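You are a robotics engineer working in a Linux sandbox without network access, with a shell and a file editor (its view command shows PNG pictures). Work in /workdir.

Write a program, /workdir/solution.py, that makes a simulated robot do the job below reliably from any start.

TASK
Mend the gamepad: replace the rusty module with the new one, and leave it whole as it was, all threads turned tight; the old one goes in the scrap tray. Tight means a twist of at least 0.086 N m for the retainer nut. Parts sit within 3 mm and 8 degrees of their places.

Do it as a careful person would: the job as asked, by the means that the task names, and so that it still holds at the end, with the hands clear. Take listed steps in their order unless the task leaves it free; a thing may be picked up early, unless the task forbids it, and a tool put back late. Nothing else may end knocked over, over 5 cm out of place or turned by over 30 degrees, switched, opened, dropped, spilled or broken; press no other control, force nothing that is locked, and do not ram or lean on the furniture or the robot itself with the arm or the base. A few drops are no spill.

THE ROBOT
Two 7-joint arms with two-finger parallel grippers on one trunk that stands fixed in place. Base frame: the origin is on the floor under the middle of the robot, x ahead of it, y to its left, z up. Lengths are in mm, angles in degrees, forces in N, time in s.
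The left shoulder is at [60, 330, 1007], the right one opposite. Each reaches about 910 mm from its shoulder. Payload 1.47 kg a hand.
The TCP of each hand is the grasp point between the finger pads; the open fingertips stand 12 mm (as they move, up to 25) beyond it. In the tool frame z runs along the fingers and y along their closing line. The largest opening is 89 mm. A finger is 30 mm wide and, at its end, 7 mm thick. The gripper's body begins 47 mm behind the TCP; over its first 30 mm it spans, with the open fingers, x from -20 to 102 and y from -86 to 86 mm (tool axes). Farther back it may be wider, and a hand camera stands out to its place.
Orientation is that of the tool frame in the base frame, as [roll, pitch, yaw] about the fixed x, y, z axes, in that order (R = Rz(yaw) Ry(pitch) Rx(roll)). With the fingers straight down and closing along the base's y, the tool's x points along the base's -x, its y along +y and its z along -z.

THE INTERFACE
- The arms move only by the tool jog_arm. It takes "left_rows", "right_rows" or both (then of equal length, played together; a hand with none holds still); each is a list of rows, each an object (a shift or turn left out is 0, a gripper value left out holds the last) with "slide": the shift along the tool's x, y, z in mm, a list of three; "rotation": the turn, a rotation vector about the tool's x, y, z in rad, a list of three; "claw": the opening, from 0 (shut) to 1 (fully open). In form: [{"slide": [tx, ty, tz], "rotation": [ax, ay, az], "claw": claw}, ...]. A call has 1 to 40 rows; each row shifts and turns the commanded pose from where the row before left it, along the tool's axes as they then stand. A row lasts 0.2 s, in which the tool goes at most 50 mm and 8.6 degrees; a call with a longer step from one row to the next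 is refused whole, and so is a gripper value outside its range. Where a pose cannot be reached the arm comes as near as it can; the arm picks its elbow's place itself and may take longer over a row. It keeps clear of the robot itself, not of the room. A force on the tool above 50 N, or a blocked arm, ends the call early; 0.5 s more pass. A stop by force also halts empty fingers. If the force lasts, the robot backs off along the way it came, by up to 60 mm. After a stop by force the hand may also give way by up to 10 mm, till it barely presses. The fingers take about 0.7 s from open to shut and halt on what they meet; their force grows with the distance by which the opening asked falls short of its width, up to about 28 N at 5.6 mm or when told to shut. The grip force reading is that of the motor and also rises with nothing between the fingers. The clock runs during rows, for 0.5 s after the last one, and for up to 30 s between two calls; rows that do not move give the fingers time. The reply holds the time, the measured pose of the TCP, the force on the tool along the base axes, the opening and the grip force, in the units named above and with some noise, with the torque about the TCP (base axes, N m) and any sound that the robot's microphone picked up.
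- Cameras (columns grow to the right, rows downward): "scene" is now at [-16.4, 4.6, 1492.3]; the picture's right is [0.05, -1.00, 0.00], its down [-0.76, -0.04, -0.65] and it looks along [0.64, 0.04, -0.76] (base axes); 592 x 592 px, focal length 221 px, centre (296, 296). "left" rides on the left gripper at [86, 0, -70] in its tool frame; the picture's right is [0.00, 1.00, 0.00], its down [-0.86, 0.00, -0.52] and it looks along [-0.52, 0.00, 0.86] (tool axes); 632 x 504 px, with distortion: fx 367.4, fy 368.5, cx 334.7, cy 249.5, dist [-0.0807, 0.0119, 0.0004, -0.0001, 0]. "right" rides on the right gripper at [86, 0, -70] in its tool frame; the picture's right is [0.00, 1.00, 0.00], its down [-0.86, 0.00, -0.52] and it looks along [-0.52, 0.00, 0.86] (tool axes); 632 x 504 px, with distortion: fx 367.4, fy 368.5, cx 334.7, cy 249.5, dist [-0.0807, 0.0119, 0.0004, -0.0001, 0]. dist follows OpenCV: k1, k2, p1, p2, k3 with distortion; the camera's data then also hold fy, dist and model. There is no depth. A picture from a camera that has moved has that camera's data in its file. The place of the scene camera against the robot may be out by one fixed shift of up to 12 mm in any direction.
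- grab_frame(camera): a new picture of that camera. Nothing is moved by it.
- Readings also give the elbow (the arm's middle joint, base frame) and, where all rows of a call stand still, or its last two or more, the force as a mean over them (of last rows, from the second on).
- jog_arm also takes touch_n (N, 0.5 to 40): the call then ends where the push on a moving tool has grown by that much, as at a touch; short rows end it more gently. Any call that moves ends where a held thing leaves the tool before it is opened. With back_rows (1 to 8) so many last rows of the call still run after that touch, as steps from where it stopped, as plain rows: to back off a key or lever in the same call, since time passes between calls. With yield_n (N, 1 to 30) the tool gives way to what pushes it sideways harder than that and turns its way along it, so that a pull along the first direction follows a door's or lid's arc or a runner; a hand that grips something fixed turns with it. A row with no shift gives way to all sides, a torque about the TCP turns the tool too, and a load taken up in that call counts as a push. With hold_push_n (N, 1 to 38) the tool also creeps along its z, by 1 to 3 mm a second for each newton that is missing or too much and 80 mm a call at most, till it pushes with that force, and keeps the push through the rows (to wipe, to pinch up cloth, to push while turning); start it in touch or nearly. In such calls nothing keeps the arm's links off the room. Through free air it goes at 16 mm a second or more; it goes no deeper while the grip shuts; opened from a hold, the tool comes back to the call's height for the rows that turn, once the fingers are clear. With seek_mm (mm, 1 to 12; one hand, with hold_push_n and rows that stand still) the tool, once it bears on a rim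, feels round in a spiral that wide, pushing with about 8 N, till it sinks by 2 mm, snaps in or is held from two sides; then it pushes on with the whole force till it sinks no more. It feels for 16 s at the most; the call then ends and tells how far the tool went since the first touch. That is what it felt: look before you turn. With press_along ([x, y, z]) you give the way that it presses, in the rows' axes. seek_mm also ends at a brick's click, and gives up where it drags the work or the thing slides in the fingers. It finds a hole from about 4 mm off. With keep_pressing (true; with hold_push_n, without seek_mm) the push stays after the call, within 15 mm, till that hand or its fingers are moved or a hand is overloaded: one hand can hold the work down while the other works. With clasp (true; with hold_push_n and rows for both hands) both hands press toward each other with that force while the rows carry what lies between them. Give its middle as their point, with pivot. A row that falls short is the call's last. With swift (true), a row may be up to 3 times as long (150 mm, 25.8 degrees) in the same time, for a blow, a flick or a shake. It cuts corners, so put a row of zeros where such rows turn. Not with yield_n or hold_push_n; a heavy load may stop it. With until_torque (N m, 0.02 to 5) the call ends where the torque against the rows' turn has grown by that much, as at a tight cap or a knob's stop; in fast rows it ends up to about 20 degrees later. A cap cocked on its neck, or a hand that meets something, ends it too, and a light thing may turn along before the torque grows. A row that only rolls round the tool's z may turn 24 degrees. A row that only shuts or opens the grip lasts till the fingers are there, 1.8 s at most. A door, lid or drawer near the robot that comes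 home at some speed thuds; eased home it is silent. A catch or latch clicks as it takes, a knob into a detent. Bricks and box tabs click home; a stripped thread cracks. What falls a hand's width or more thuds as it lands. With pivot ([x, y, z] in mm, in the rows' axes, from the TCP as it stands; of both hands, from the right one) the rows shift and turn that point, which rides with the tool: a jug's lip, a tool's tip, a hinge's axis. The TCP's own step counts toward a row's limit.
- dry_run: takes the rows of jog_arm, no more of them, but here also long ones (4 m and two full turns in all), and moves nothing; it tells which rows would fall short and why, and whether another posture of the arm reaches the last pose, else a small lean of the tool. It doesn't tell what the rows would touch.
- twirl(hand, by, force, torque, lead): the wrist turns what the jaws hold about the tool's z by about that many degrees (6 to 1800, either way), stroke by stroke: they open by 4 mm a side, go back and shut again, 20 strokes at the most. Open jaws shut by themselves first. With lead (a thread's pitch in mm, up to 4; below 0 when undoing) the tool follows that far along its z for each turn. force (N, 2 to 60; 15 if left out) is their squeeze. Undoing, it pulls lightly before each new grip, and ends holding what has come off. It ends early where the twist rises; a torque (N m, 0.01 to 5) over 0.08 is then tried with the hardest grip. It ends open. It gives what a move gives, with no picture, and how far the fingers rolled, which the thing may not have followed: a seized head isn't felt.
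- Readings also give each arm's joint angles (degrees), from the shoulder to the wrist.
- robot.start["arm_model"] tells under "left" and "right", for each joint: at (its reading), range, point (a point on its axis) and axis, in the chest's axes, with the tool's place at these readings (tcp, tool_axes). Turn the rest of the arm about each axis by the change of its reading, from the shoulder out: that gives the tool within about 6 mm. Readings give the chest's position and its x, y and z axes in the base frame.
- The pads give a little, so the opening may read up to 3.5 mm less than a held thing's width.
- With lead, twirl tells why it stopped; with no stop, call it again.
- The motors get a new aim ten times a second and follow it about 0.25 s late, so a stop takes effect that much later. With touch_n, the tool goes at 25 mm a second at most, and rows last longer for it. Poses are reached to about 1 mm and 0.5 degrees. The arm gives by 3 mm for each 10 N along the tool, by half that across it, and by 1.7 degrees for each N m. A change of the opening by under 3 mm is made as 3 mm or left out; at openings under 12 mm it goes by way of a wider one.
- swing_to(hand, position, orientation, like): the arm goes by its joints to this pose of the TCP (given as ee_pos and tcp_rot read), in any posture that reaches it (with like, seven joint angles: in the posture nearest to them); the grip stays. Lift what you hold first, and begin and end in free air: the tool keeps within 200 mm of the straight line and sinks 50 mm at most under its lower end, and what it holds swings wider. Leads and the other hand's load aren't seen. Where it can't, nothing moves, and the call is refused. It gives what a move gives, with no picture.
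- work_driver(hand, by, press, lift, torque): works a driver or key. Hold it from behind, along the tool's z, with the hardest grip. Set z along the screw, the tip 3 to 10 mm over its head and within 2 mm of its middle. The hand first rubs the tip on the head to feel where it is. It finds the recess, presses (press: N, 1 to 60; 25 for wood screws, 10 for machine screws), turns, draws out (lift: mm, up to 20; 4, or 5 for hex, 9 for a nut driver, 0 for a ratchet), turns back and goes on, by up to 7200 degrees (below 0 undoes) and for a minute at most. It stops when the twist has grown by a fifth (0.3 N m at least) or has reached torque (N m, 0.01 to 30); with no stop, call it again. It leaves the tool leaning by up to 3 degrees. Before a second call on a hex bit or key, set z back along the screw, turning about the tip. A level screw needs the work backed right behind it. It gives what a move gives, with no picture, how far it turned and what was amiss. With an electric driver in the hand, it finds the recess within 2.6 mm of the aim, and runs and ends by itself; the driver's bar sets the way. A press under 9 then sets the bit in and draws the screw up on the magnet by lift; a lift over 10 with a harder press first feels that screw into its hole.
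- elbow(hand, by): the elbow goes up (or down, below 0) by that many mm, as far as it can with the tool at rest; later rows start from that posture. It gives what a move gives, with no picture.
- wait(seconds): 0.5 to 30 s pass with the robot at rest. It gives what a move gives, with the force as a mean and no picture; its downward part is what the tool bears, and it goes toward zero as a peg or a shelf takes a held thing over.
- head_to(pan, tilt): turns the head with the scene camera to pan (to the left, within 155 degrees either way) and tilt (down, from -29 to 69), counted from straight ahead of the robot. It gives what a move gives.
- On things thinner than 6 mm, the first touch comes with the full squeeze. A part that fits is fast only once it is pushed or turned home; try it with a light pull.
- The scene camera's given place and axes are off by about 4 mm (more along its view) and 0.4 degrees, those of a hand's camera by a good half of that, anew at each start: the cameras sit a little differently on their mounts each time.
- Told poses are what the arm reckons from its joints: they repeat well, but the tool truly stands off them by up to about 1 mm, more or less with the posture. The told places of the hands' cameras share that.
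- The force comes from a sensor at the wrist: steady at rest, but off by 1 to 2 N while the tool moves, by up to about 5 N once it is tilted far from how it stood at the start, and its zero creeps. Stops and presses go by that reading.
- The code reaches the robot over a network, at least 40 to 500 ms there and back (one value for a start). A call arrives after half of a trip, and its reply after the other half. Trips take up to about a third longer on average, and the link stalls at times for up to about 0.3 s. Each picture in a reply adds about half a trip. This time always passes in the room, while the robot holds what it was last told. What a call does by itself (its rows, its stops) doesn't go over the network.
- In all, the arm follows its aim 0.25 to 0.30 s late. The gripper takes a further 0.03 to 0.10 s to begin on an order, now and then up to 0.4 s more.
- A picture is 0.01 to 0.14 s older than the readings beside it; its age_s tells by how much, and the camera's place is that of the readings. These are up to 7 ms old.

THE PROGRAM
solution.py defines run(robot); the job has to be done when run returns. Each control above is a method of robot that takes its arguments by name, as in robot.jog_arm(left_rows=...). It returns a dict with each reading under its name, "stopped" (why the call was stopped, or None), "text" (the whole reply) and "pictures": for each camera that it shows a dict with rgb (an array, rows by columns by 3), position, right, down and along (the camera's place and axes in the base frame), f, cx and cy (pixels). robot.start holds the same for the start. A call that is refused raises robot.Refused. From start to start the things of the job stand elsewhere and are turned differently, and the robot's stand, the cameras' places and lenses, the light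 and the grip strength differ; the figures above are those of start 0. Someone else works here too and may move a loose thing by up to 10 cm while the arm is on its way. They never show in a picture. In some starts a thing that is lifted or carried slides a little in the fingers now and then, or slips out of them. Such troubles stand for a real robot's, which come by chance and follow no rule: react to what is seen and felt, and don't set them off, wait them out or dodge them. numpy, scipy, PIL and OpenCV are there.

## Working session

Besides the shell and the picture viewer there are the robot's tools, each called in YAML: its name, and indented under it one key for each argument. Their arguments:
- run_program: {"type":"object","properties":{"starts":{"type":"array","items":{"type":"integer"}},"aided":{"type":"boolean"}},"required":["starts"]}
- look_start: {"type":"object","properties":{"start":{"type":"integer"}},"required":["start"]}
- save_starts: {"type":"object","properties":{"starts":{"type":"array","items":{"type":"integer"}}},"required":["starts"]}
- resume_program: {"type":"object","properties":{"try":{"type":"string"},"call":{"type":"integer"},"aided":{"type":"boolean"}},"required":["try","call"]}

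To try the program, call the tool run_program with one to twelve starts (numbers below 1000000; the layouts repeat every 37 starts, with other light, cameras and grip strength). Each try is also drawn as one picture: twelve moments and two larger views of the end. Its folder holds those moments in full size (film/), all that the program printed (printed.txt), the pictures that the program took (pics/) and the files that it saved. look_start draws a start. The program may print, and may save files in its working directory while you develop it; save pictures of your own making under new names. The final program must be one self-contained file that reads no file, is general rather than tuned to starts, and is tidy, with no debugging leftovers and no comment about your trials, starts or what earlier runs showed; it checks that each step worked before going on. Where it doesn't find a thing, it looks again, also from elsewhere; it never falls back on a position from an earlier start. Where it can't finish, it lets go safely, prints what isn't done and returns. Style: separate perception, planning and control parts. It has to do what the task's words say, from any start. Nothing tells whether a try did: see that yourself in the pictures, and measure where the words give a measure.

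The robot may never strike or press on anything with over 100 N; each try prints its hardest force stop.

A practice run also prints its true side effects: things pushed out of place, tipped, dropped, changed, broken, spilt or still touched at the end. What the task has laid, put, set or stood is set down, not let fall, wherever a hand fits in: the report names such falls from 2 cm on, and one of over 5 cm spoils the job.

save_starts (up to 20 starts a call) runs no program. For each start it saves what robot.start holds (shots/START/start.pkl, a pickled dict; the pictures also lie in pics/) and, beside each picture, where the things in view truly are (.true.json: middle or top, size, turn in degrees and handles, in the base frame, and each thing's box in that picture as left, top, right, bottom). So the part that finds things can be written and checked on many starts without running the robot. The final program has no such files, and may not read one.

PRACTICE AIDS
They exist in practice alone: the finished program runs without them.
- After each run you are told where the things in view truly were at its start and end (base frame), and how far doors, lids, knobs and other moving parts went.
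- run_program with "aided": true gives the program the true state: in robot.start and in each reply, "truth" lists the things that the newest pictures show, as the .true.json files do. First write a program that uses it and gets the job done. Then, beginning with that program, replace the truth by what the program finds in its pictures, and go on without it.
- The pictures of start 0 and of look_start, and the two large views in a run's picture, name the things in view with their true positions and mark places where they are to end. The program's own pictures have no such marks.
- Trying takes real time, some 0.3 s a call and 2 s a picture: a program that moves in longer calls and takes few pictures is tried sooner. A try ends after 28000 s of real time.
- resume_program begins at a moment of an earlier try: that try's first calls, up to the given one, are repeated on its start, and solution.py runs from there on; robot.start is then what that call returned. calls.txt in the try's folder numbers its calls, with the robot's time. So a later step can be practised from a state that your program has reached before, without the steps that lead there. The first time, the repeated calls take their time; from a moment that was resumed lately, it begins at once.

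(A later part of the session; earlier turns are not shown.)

View /workdir/v/last.png

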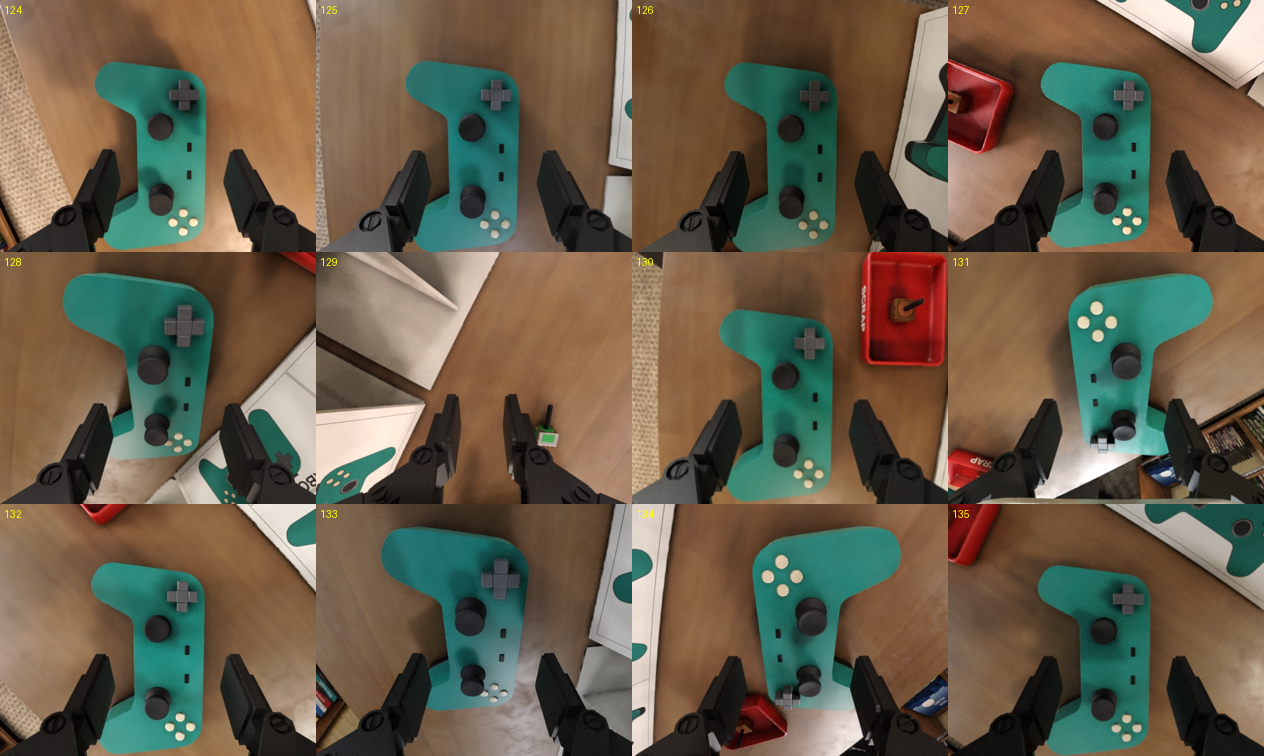

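View /workdir/runs/070_start129/film.png

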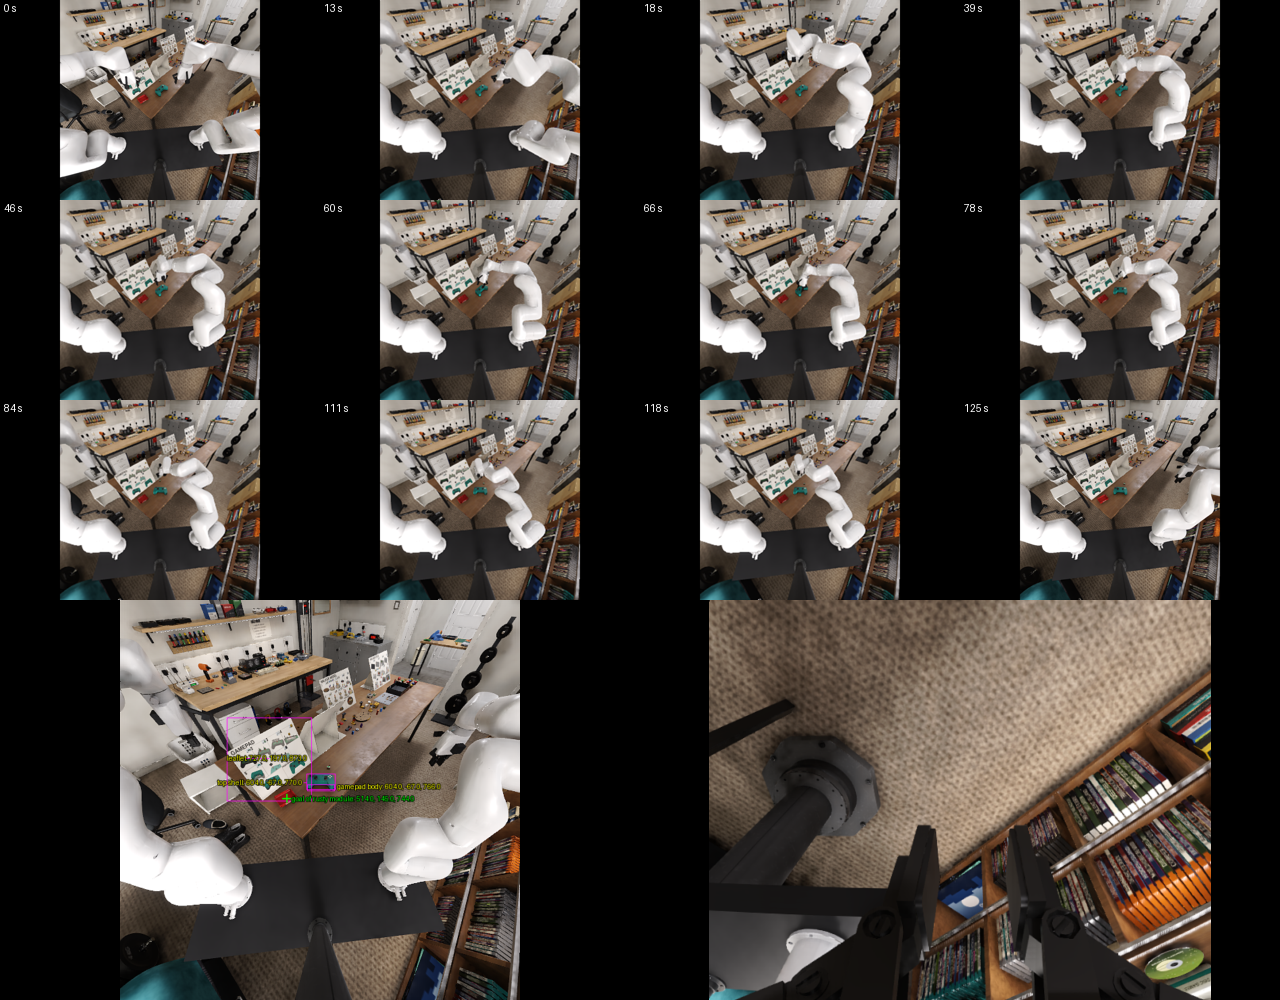

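```bash
cd /workdir && cat t/dev.py; cat t/x11.py; cat src/a_head.py; sed -n 1,140p src/b_shapes.py
```

```text
import pickle, time, traceback, sys, os, inspect
RESUME=[]; STOP=None; DROPS=(); SEED=0; SAVE=True; NDROPS=0
POOL=[(11,'old module'),(12,'new module'),(13,'bar'),(14,'nut'),(15,'shell'),(16,'cross'),(17,'right cap'),(18,'left cap'),(19,'pad')]
#CONFIG
class Spy:
    def __init__(s,robot,n): s._r=robot; s.n=n; s.start=robot.start; s.Refused=robot.Refused; s.f=open('log.txt','w')
    def log(s,*a): print(*a,file=s.f,flush=True)
    job=None; known={}; rel=None
    def truth(s,r):
        if not r.get('truth') or not s.job or 'right_ee_pos' not in r: return
        load=s.job.load; hand=frame(r['right_ee_pos'],spin('xyz',r['right_tcp_rot']))
        ts=[t for t in r['truth'] if 'centre' in t and any(w in t['name'] for w in ('gamepad','module','shell','cross','thumb','retainer','tray'))]
        key={'pad':'body','shell':'shell','cap':'cap','cross':'cross','nut':'nut','bar':'bar','module':'module','old module':'module'}[kind(load.name)] if load else None
        if load:
            exp=carry(hand@load.pose,s.job.scene.shape(load.name).middle if load.name!='pad' else BODY.middle)
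            c=[t for t in ts if key in t['name']]
            if c:
                t=min(c,key=lambda t:length(t['centre']-exp)); d=(t['centre']-exp)@hand[:3,:3]
                if s.rel is None or s.rel[0]!=load.name or length(d-s.rel[1])>1.6 or abs(t['tilt']-s.rel[2])>2:
                    s.log('      TRUE load',load.name,'off(tool)',d.round(1),'tilt',t['tilt'],'yaw',t['yaw'],'at',t['centre']); s.rel=(load.name,d,t['tilt'])
        else: s.rel=None
        for t in ts:
            if key and (key in t['name'] or load.name=='pad'): s.known.pop(t['name'],None); continue
            if t['name'] in('module','thumb cap'):
                old=s.known.setdefault(t['name'],[])
                if old and min(length(np.subtract(t['centre'],o)) for o in old)>4: s.log('      TRUE new place',t['name'],t['centre'],t['yaw'],'tilt',t['tilt'])
                old.append(t['centre']); continue
            o=s.known.get(t['name'])
            if o and length(np.subtract(t['centre'],o))>4: s.log('      TRUE moved',t['name'],o,'->',t['centre'],t['yaw'],'tilt',t['tilt'])
            s.known[t['name']]=t['centre']
    step=0; counts={}
    def inject(s,name,k,who):
        load=s.job and s.job.load
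        if not (name=='jog_arm' and load and 'right_rows' in k and 'travel' in who): return False
        key=(s.step,load.name); s.counts[key]=s.counts.get(key,0)+1
        if s.counts[key]>1 or key not in DROPS: return False
        rng=np.random.default_rng(int(abs(s.job.worker.pose[0,3])*10)+SEED); rows=k['right_rows']; n=int(rng.integers(len(rows)))
        rows=[dict(r) for r in rows[:n+2]]; rows[n]['claw']=min(1,(s.job.worker.width+14)/89)
        k['right_rows']=rows+[{}]; s.log('   INJECT',key,n,'of',len(rows)); return True
    def __getattr__(s,name):
        fn=getattr(s._r,name)
        def call(**k):
            who='>'.join([f.function for f in inspect.stack(0)[1:9] if f.function not in('play','follow','run','<lambda>','<listcomp>','<module>','dev_run','_run_code','_run_module_as_main')][:4][::-1])
            hit=s.inject(name,k,who)
            r=fn(**k); s.n+=1; s.last=r
            if hit: r['stopped']='test: it has left the tool'
            s.truth(r)
            if name=='grab_frame': s.log(s.n,who,'PIC'); return r
            h='left' if 'left_rows' in k or k.get('hand')=='left' else 'right'
            x=[l for l in r['text'].split('\n') if not l.startswith(('stopped in','left_','right_','t:','chest','head','left joints','right joints','truth'))]
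            s.log(s.n,who,h[0].upper(),'t',r['t'],r.get(h+'_ee_pos'),'F',r.get(h+'_wrist_force'),'Mz',r[h+'_moment'][2],'w',r[h+'_width'],('STOP '+r['stopped'][:70]) if r['stopped'] else '',*x,('q '+str([round(q) for q in r[h+'_joint angles']]))+' el '+str(round(r[h+'_elbow'][2])) if 'travel' in who or 'swing' in who or (h=='left' and who.endswith('press')) else '')
            return r
        return call
def dev_run(robot):
    state=min((pickle.load(open(f,'rb')) for f in RESUME),key=lambda s:abs(s['readings']['t']-robot.start['t'])) if RESUME and robot.start['t']>5 else None
    spy=Spy(robot,state['n'] if state else 0)
    if state: spy.start={**state['readings'],**robot.start}
    job=Job(spy); first=0; spy.job=job
    if NDROPS:
        rng=np.random.default_rng([SEED,int(abs(spy.start['right_ee_pos'][0])*10),int(abs(spy.start['left_ee_pos'][1])*10)]); globals()['DROPS']={POOL[i] for i in rng.choice(len(POOL),NDROPS,replace=False)}; spy.log('DROPS',DROPS)
    if state:
        job.scene.__dict__.update(state['scene']); job.planner.claims=state['claims']; first=state['k']; job.holder.pressing=state.get('pressing',-UP if state['holding'] else None)
        job.scene.fitted=state['fitted'] if isinstance(state['fitted'],dict) else {n:'old module' if r else n for n,r in state['fitted']}
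        job.__dict__.update(state['job']); job.planner.to_pull=state.get('to_pull',set()); job.holding=HOLDS[state['holding'][0]][state['holding'][1]] if state['holding'] else None
    acc=Scene.accept
    def accept(self,name,pose,share):
        old=self.loose.get(name); spy.log('    see',name,pose[:3,3].round(1),round(yaw_of(pose),1),'share',round(share,2),'' if old is None else (pose[:3,3]-old[:3,3]).round(1)); return acc(self,name,pose,share)
    Scene.accept=accept
    fnd=Hands.find
    def find(self,name):
        fnd(self,name); p=self.scene.pose(name); m=carry(p,self.scene.shape(name).middle); ts=[t for t in getattr(spy,'last',{}).get('truth',[]) if 'centre' in t and name.split()[-1] in t['name']]
        t=min(ts,key=lambda t:length(t['centre']-m)) if ts else None
        spy.log('    FOUND',name,m.round(1),'tilt',round(tilt_of(p)),*(('err',(m-t['centre']).round(1),'true tilt',t['tilt']) if t else ()))
    Hands.find=find
    spt=Scene.spot
    def spot(self,views,name):
        if SAVE: pickle.dump(dict(name=name,views=[dict(rgb=v.rgb.astype(np.float16),told=v.told,pose=v.pose,lens=v.lens,warp=v.warp,hands=[p for _,p in v.hands]) for v in views],truth=spy.last.get('truth'),scene=self.__dict__),open(f'spot{spy.n}.pkl','wb'))
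        return spt(self,views,name)
    Scene.spot=spot
    cho=Planner.choose
    def choose(self,name,grips,hand):
        g=cho(self,name,grips,hand)
        if g.cost not in(0,50): spy.log('    GRIP',name,'lean',round(180-tilt_of(self.scene.pose(name)@g.pose)),'w',round(g.width),'rest',round(tilt_of(g.rest)),'cost',round(g.cost))
        return g
    Planner.choose=choose
    globals()['LOG']=spy.log
    steps=job.steps()
    for k in range(first,len(steps) if STOP is None else STOP):
        text,step=steps[k]; spy.step=k; spy.log('=====',k,text,'call',spy.n)
        pickle.dump(dict(n=spy.n,k=k,readings={a:b for a,b in job.readings.items() if a!='pictures'},scene={a:b for a,b in job.scene.__dict__.items() if a!='fitted'},
            fitted=dict(job.scene.fitted),claims=job.planner.claims,pressing=job.holder.pressing,to_pull=job.planner.to_pull,holding=next(((n,k) for n in HOLDS for k,h in enumerate(HOLDS[n]) if h is job.holding),None),
            job={a:b for a,b in job.__dict__.items() if a not in('robot','readings','worker','holder','scene','planner','load','holding','view','first_views')}),open(f'ck{k}.pkl','wb'))
        try: getattr(job,'persist',lambda s:s())(step)
        except Exception as e:
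            spy.log(traceback.format_exc()); print('FAILED step',k,text,repr(e)); spy.grab_frame(camera='right'); spy.grab_frame(camera='scene'); return
    spy.log('mount',job.scene.mount.round(2),'top',job.scene.top)
    k=len(steps) if STOP is None else STOP
    pickle.dump(dict(n=spy.n,k=k,readings={a:b for a,b in job.readings.items() if a!='pictures'},scene={a:b for a,b in job.scene.__dict__.items() if a!='fitted'},
            fitted=dict(job.scene.fitted),claims=job.planner.claims,pressing=job.holder.pressing,to_pull=job.planner.to_pull,holding=next(((n,k) for n in HOLDS for k,h in enumerate(HOLDS[n]) if h is job.holding),None),
            job={a:b for a,b in job.__dict__.items() if a not in('robot','readings','worker','holder','scene','planner','load','holding','view','first_views')}),open(f'ck{k}.pkl','wb'))
    spy.log('=====',k,'end call',spy.n); print('done to step',k)
run=dev_run
_tr=Hands.travel
def travel(self,arm,goal,opening=None):
    try: return _tr(self,arm,goal,opening)
    except Trouble:
        LOG('TRAVEL',traceback.format_stack()[-4:-1]); pickle.dump(dict(scene=self.scene.__dict__,readings=self.readings,goal=goal,opening=opening,load=self.load and (self.load.name,self.load.pose)),open('trav.pkl','wb')); raise SystemExit
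Hands.travel=travel
"""Mend the gamepad: swap its rusty stick module for the new one.

The right hand does the work and carries the camera that is used; the left hand holds the pad
down while parts are pulled off. The file has four parts: the shapes of the things, perception,
planning and control; the steps of the job follow at the end. Units are mm, degrees and N.
"""
from collections import namedtuple
from copy import copy
from functools import cached_property, lru_cache, partial
from itertools import chain, islice, product

import cv2
import numpy as np
from scipy import ndimage
from scipy.optimize import differential_evolution, least_squares
from scipy.spatial.transform import Rotation

UP = np.array([0.0, 0.0, 1.0])


class Trouble(Exception):
    """A step did not work out."""


def spin(axis, degrees):
    return Rotation.from_euler(axis, degrees, degrees=True).as_matrix()


def frame(place=(0, 0, 0), axes=None):
    pose = np.eye(4)
    pose[:3, 3] = place
    if axes is not None:
        pose[:3, :3] = axes
    return pose


def flat(x, y, z, yaw=0.0):
    return frame((x, y, z), spin('z', yaw))


def moved(pose, shift):
    return frame(shift) @ pose


def carry(pose, points):
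    return np.asarray(points, float) @ pose[:3, :3].T + pose[:3, 3]


def inverse(pose):
    return np.linalg.inv(pose)


def bearing(vector):
    return np.degrees(np.arctan2(vector[1], vector[0]))


def heading(degrees):
    return np.array([np.cos(np.radians(degrees)), np.sin(np.radians(degrees)), 0.0])


def yaw_of(pose):
    return bearing(pose[:3, 0])


def tilt_of(pose):
    return np.degrees(np.arccos(np.clip(pose[2, 2], -1, 1)))


def wrap(degrees, period=360.0):
    return (degrees + period / 2) % period - period / 2


def length(vector):
    return float(np.linalg.norm(vector))


def unit(vector):
    return np.asarray(vector, float) / length(vector)


def apart(a, b):
    """Distance and angle between two poses."""
    turn = Rotation.from_matrix(a[:3, :3].T @ b[:3, :3]).magnitude()
    return length(a[:3, 3] - b[:3, 3]), np.degrees(turn)


# ======================================================================================
# Shapes: each thing is a set of convex solids, with its origin in the middle of its foot
# ======================================================================================

# Colour, and how far it swings with the light and towards white with glare.
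PAINTS = {
    'wood': ((140, 100, 64), 0.25, 25), 'teal': ((35, 135, 120), 0.25, 25),
    'black': ((38, 36, 36), 0.3, 10), 'cream': ((215, 205, 180), 0.12, 8),
    'grey': ((76, 77, 82), 0.25, 12), 'board': ((32, 95, 40), 0.25, 10),
    'steel': ((170, 168, 164), 0.25, 10), 'brass': ((195, 160, 50), 0.25, 10),
    'green': ((55, 175, 70), 0.25, 10), 'rust': ((135, 70, 38), 0.3, 10),
    'red': ((160, 18, 18), 0.25, 10), 'mirror': ((115, 90, 65), 0.5, 45),
    'shade': ((50, 34, 20), 0.35, 2), 'unsure': ((0, 0, 0), 0, 0)}
PAINT = {name: number for number, name in enumerate(PAINTS)}


def box(half_x, half_y, x=0.0, y=0.0):
    return np.array([(1, 1), (-1, 1), (-1, -1), (1, -1)]) * (half_x, half_y) + (x, y)


def disc(radius, x=0.0, y=0.0):
    angles = np.linspace(0, 2 * np.pi, 28 if radius > 5 else 16, endpoint=False)
    return radius * np.c_[np.cos(angles), np.sin(angles)] + (x, y)


def prism(outline, low, high, side, ends=None, taper=1.0, pose=np.eye(4)):
    """A convex solid over an outline that runs anticlockwise."""
    middle = outline.mean(0)
    top = middle + (outline - middle) * taper
    ones = np.ones(len(outline))
    return (carry(pose, np.c_[outline, low * ones]), carry(pose, np.c_[top, high * ones]),
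            PAINT[side], PAINT[ends or side])


def patch(outline, height, paint, pose=np.eye(4)):
    return prism(outline, height - 0.1, height + 0.05, paint, pose=pose)


class Shape:
    """Convex solids, kept as bounding planes for ray casting and as points along their edges."""

    def __init__(self, solids, spacing=1.2):
        self.solids = solids
        self.corners = np.vstack([np.vstack(solid[:2]) for solid in solids])
        self.middle = (self.corners.min(0) + self.corners.max(0)) / 2
        self.radius = np.linalg.norm(self.corners - self.middle, axis=1).max()
        planes, paints, edges, self.firsts = [], [], [], []
        for low, high, side, ends in solids:
            count, first = len(low), len(planes)
            axis = unit(np.cross(low[1] - low[0], low[2] - low[1]))
            self.firsts.append(first)
            for i in range(count):
                j = (i + 1) % count
                normal = unit(np.cross(low[j] - low[i], high[i] - low[i]))
                planes.append((*normal, normal @ low[i]))
                edges += [(low[i], low[j], first + i, first + count),
                          (high[i], high[j], first + i, first + count + 1),
                          (low[j], high[j], first + i, first + j)]
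            planes += [(*-axis, -axis @ low[0]), (*axis, axis @ high[0])]
            paints += [side] * count + [ends] * 2
        self.planes, self.paints = np.array(planes), np.array(paints)
        self.owner = np.searchsorted(self.firsts, np.arange(len(planes)), 'right') - 1
        points, tangents, faces = [], [], []
        for start, end, *pair in edges:
            count = max(1, round(length(end - start) / spacing))
            points += [start + (end - start) * (k + 0.5) / count for k in range(count)]
            tangents += [unit(end - start)] * count
            faces += [pair] * count
        self.points, self.tangents, self.faces = map(np.array, (points, tangents, faces))

    def centre(self, paint):
        """The middle of the solids that bear this paint."""
        corners = np.vstack([np.vstack(solid[:2]) for solid in self.solids if PAINT[paint] in solid[2:]])
        return (corners.min(0) + corners.max(0)) / 2

    def cast(self, eye, rays):
        """Distance to, and paint of, what each unit ray meets first."""
        depth, paint = np.full(len(rays), np.inf), np.zeros(len(rays), int)
        offset = self.middle - eye
        near = np.flatnonzero(offset @ offset - (rays @ offset) ** 2 < self.radius ** 2)
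        if len(near):
            slope = self.planes[:, :3] @ rays[near].T
            slope[np.abs(slope) < 1e-9] = 1e-9
            reach = (self.planes[:, 3] - self.planes[:, :3] @ eye)[:, None] / slope
            entries = np.where(slope < 0, reach, -np.inf)
            enter = np.maximum.reduceat(entries, self.firsts)
            leave = np.minimum.reduceat(np.where(slope > 0, reach, np.inf), self.firsts)
            enter[(enter > leave) | (enter < 0)] = np.inf
            depth[near] = enter.min(0)
            met = self.owner[:, None] == enter.argmin(0)
            paint[near] = self.paints[np.where(met, entries, -np.inf).argmax(0)]
        return depth, paint

    def contour(self, eye):
        """Edge points where the outline or a change of paint may show from the eye."""
        facing = (self.planes[:, :3] @ eye > self.planes[:, 3])[self.faces]
        paints = self.paints[self.faces]
        shown = (facing[:, 0] != facing[:, 1]) | (facing[:, 0] & (paints[:, 0] != paints[:, 1]))
        return self.points[shown], self.tangents[shown]


# The gamepad's own axes: x to its right, y to its back, z up from the bench.
HALF_OUTLINE = np.array([
    (31, -11), (35, -11.5), (38, -13), (41, -16.5), (52.5, -37.3), (55.5, -41.6), (59, -44.1), (63, -45.5),
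    (67.5, -45.5), (72, -44.3), (75.7, -42.1), (79.4, -38.9), (82.3, -34.4), (83.4, -29), (82.5, -20),
    (75.9, 25.5), (74.9, 31), (73.2, 35.9), (70, 40.6), (65.8, 44.1), (61, 46.2), (55, 47)])


def casing(inset, low, high, side, ends):
    """The gamepad's outline, split into convex solids."""
    def mirrored(points):
        return points[::-1] * (-1, 1)

    ahead = np.gradient(HALF_OUTLINE, axis=0)
    half = HALF_OUTLINE - inset * ahead[:, ::-1] * (1, -1) / np.linalg.norm(ahead, axis=1, keepdims=True)
    pieces = [half[3:]] + [half[[k, k + 1, -1]] for k in range(3)]
    pieces += [mirrored(piece) for piece in pieces] + [np.vstack([half[[0, -1]], mirrored(half[[0, -1]])])]
    return [prism(piece, low, high, side, ends) for piece in pieces]


def module(metal, lid, mark, lying=False):
    """A stick module; its metal sides mirror the bench, but for the one that faces up when it lies."""
    sides = [frame(axes=spin('xz', (90, turn))) for turn in (0, 90, 180, 270)]
    return Shape([prism(box(10, 10), 0, 14, metal, lid), patch(disc(7.4), 14, mark),
                  *[patch(box(10, 7, 0, 7), 10, lid, side) for side in sides[3:] if lying],
                  *[patch(box(6, 3.5, 0, 7.5), 10.05, mark, side) for side in sides],
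                  prism(disc(2.5), 14, 38.5, 'black'), prism(disc(2.5), 38.5, 40, 'black', taper=0.5)], 0.8)


BODY = Shape([
    *casing(0.6, 2.9, 12.2, 'black', 'black'), prism(box(62, 22, 0, 17), 12.2, 14.4, 'unsure', 'board'),
    prism(box(30, 1, 0, 42), 12, 17, 'black'), prism(box(14, 1, 0, -6.5), 12, 17, 'black'),
    prism(box(12, 2.5, 45, 46), 4, 12, 'unsure'), prism(box(12, 2.5, -45, 46), 4, 12, 'unsure'),
    prism(disc(3.2, -55, 28), 14, 52, 'unsure'), prism(disc(3.6, 0, 9), 14, 40, 'unsure'),
    *[prism(box(9, 1.2, 0, 11.6), 14, 17.3, 'grey', pose=flat(x, 9, 0, turn))
      for x in (-30, 30) for turn in (0, 90, 180, 270)]])
SHELL = Shape([
    *casing(0, 0, 32, 'teal', 'teal'),
    *[prism(disc(3.9, 55 + x, 28 + y), 32, 33.5, 'cream') for x, y in ((9, 0), (-9, 0), (0, 9), (0, -9))],
    *[prism(box(3.75, 1.8, x, 33), 32, 32.75, 'black') for x in (-12, 12)],
```

```bash
cd /workdir && cat runs/070_start129/pics/063_right.json; echo; ls runs/071_start129; sed -n 140,262p src/b_shapes.py; cat w/p3.py | head -60
```

```text
{"position": [853.2, -94.4, 922.7], "right": [-0.2904, -0.9569, -0.0014], "down": [-0.9389, 0.2846, 0.1938], "along": [-0.1851, 0.0576, -0.9811], "f": 367.4, "cx": 334.7, "cy": 249.5, "fy": 368.5, "dist": [-0.0807, 0.0119, 0.0004, -0.0001, 0], "model": "radial", "age_s": 0.042}
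calls.txt
ck0.pkl
ck1.pkl
ck2.pkl
ck3.pkl
ck4.pkl
film
film.png
log.txt
pics
printed.txt
solution.py
spot47.pkl
spot67.pkl
spot87.pkl
    *[prism(box(3.75, 1.8, x, 33), 32, 32.75, 'black') for x in (-12, 12)],
    *[patch(disc(6, x, 9), 32, 'black') for x in (-30, 30)], patch(disc(3.5, -55, 28), 32, 'unsure')])
CAP = Shape([prism(disc(11), 0, 1.6, 'black'), prism(disc(5.5), 1.6, 11.4, 'black'),
             prism(disc(9.45), 11.4, 16.4, 'black')], 0.8)
CROSS = Shape([prism(box(11.3, 3.9), 0, 10, 'grey'), prism(box(3.9, 11.3), 0, 10, 'grey')], 0.8)
NUT = Shape([prism(disc(8.5), 0, 10, 'brass'), patch(disc(2.6), 10, 'unsure')], 0.8)
BAR = Shape([prism(box(41, 9), 0, 4, 'unsure', 'steel'), *[patch(disc(3, x, 0), 4, 'unsure') for x in (-30, 0, 30)]])
SOUND_MODULE, RUSTY_MODULE = module('mirror', 'steel', 'green'), module('unsure', 'rust', 'rust')
LYING_MODULE = module('mirror', 'steel', 'green', lying=True)
RIM = np.array([corner + 7 * heading(90 * k + turn)[:2] for k, corner in enumerate(box(48, 33)) for turn in (0, 45, 90)])
TRAY = Shape([prism(0.96 * RIM, 0, 4, 'red'),
              *[prism(np.array([a, b, 0.94 * b, 0.94 * a]), 3, 21.5, 'red') for a, b in zip(RIM, np.roll(RIM, -1, 0))]], 2.5)

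# For each thing: its shape, the paint that gives it away, and the turn after which it looks the same.
KINDS = {'pad': (BODY, 'teal', 360), 'tray': (TRAY, 'red', 180), 'shell': (SHELL, 'teal', 360),
         'cap': (CAP, 'black', 0), 'cross': (CROSS, 'grey', 90), 'nut': (NUT, 'brass', 0),
         'bar': (BAR, 'steel', 180), 'module': (SOUND_MODULE, 'green', 90), 'old module': (RUSTY_MODULE, 'rust', 90)}
SEATS = {'left module': flat(-30, 9, 14), 'right module': flat(30, 9, 14), 'bar': flat(0, 9, 28),
         'nut': flat(0, 9, 32), 'shell': flat(0, 0, 14), 'cross': flat(-55, 28, 46.2),
         'left cap': flat(-30, 9, 46.4), 'right cap': flat(30, 9, 46.4)}
MODULES = frozenset({'left module', 'right module'})
# How far above its seat a part has to be before it can go in, and how proud it may stand once it has found the way.
ENTRIES = {'module': 3.3, 'bar': 26, 'nut': 8, 'shell': 10, 'cross': 6, 'cap': 7.6}
PROUD = {'module': 2.4, 'bar': 2, 'nut': 6.5, 'shell': 3, 'cross': 2.5, 'cap': 3.5}
ON_ITS_SIDE = frame((-20, 0, 10), spin('y', 90))


def kind(name):
    return name if name in KINDS else name.split()[-1]


def turns(name):
    """The turns about its upright that leave a thing looking the same."""
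    return [flat(0, 0, 0, turn) for turn in range(0, 360, KINDS[kind(name)][2] or 30)]


def overturned(shape, pose):
    return pose @ frame(2 * shape.middle * UP, spin('x', 180))


def resting(shape, axes):
    """The pose with these axes that has a shape resting on the level 0, its middle over the origin."""
    return frame((*-(axes @ shape.middle)[:2], -(shape.corners @ axes[2]).min()), axes)


@lru_cache
def assembly(parts):
    """The gamepad with these (seat, name) parts in it, less what the shell hides."""
    solids = list(BODY.solids)
    for seat, name in parts:
        solids += [(carry(SEATS[seat], low), carry(SEATS[seat], high), *paints)
                   for low, high, *paints in KINDS[kind(name)][0].solids]
    if 'shell' in dict(parts):
        solids = [solid for solid in solids if not 14 < solid[1][:, 2].max() < 45]
    return Shape(solids, 1.6)


def hand_boxes(opening):
    """The hand as boxes (pose in the tool frame, half sizes); the fingers come first."""
    def between(low, high):
        return frame(np.add(low, high) / 2), np.abs(np.subtract(high, low)) / 2

    half, tip = opening / 2, fingertip(opening)
    boxes = []
    for sign in (1, -1):
        boxes += [between((-15.5, sign * half, tip - 42), (15.5, sign * (half + 6.5), tip)),
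                  between((-10, sign * half, tip - 42), (10, sign * (half + 13), tip - 8)),
                  between((-13, sign * max(half - 8, 0), -50), (13, sign * (half + 14), tip - 40)),
                  (frame((0, sign * (half + 28.5), tip - 56), spin('x', -sign * 33.7)), np.array([13, 26.5, 7]))]
    return boxes + [between(*corners) for corners in (
        ((-25, -50, -80), (30, 50, -43)), ((-38, -50, -190), (38, 50, -80)), ((-58, -20, -120), (-33, 20, -82)),
        ((74, -13, -97), (110, 13, -65)), ((36, -5, -124), (80, 5, -88)), ((-45, -45, -290), (45, 45, -190)))]


def fingertip(opening):
    """How far the fingertips stand beyond the TCP."""
    return np.interp(opening, (0, 20, 40, 55, 70, 89), (24.9, 25.7, 24.6, 22.6, 19.2, 12.7))


@lru_cache
def hand_shape(opening, count=None):
    return Shape([prism(box(x, y), -z, z, 'unsure', pose=pose) for pose, (x, y, z) in hand_boxes(opening)[:count]], 50)


@lru_cache
def hand_points(opening):
    """Points all over the hand, closer together on the fingers."""
    clouds = []
    for pose, half in hand_boxes(opening):
        spacing = 10 if pose[2, 3] > -45 else 22
        grid = np.stack(np.meshgrid(*[np.linspace(-h, h, int(2 * h / spacing) + 2) for h in half]), -1).reshape(-1, 3)
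        clouds.append(carry(pose, grid[(np.abs(grid) > half - 0.01).any(1)]))
    return np.vstack(clouds)


def arm_joints(pose, shoulder, elbow=None):
    """Where the hand's root, the wrist and the elbow are; an elbow that is not given is taken to point up."""
    root, axis = carry(pose, -247 * UP), pose[:3, 2]
    wrist, bend = root, elbow
    for _ in range(3):
        if elbow is None:
            way, span = unit(shoulder - wrist), np.clip(length(shoulder - wrist), 100, 648)
            along = (span ** 2 + 351 ** 2 - 298 ** 2) / (2 * span)
            bend = wrist + along * way + np.sqrt(351 ** 2 - along ** 2) * unit(UP - way[2] * way)
        wrist = root + 76 * unit(bend - root - axis * (axis @ (bend - root)) + 1e-6)
    return root, wrist, bend


def forearm_gap(joints, others):
    """The least distance between the middle lines of two forearms."""
    a, b = (np.vstack([np.linspace(start, end, 12) for start, end in zip(arm, arm[1:])]) for arm in (joints, others))
    return np.linalg.norm(a[:, None] - b, axis=2).min()


BALL = np.vstack([np.c_[disc(1) * np.sqrt(1 - z * z), np.full(16, z)] for z in (-0.95, -0.6, 0, 0.6, 0.95)])


def arm_points(pose, opening, shoulder, elbow=None):
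    """Points over a hand at a pose, and over the links of its arm."""
    joints = [*arm_joints(pose, shoulder, elbow), shoulder]
    links = [(np.linspace(start, end, count)[:, None] + radius * BALL).reshape(-1, 3)
             for start, end, count, radius in zip(joints, joints[1:], (3, 12, 6), (55, 80, 70))]
    return np.vstack([carry(pose, hand_points(round(opening))), *links])
exec(open("/workdir/w/p3lib.py").read())
for s in [int(a) for a in sys.argv[1:] if a.isdigit()] or range(37):
    r=CK.R(); r.start={**base,'left_wrist_force':np.zeros(3),'right_wrist_force':np.zeros(3)}; job=MJob(r); job.scene.__dict__.update(synth(s).__dict__); t=time.time()
    ST=dict(rows=0,slack=(999,),gap=(999,),z=(0,),job=job,step=0); out=''
    try:
        for k,(text,step) in enumerate(job.steps()): ST['step']=k; step()
    except M.Trouble as e: out=f'TROUBLE {k} {e}'
    print(s,'rows',ST['rows'],'slack',ST['slack'],'gap',ST['gap'],'z',ST['z'],f'{time.time()-t:.0f}s',ST.get('note',''),out,flush=True)
```

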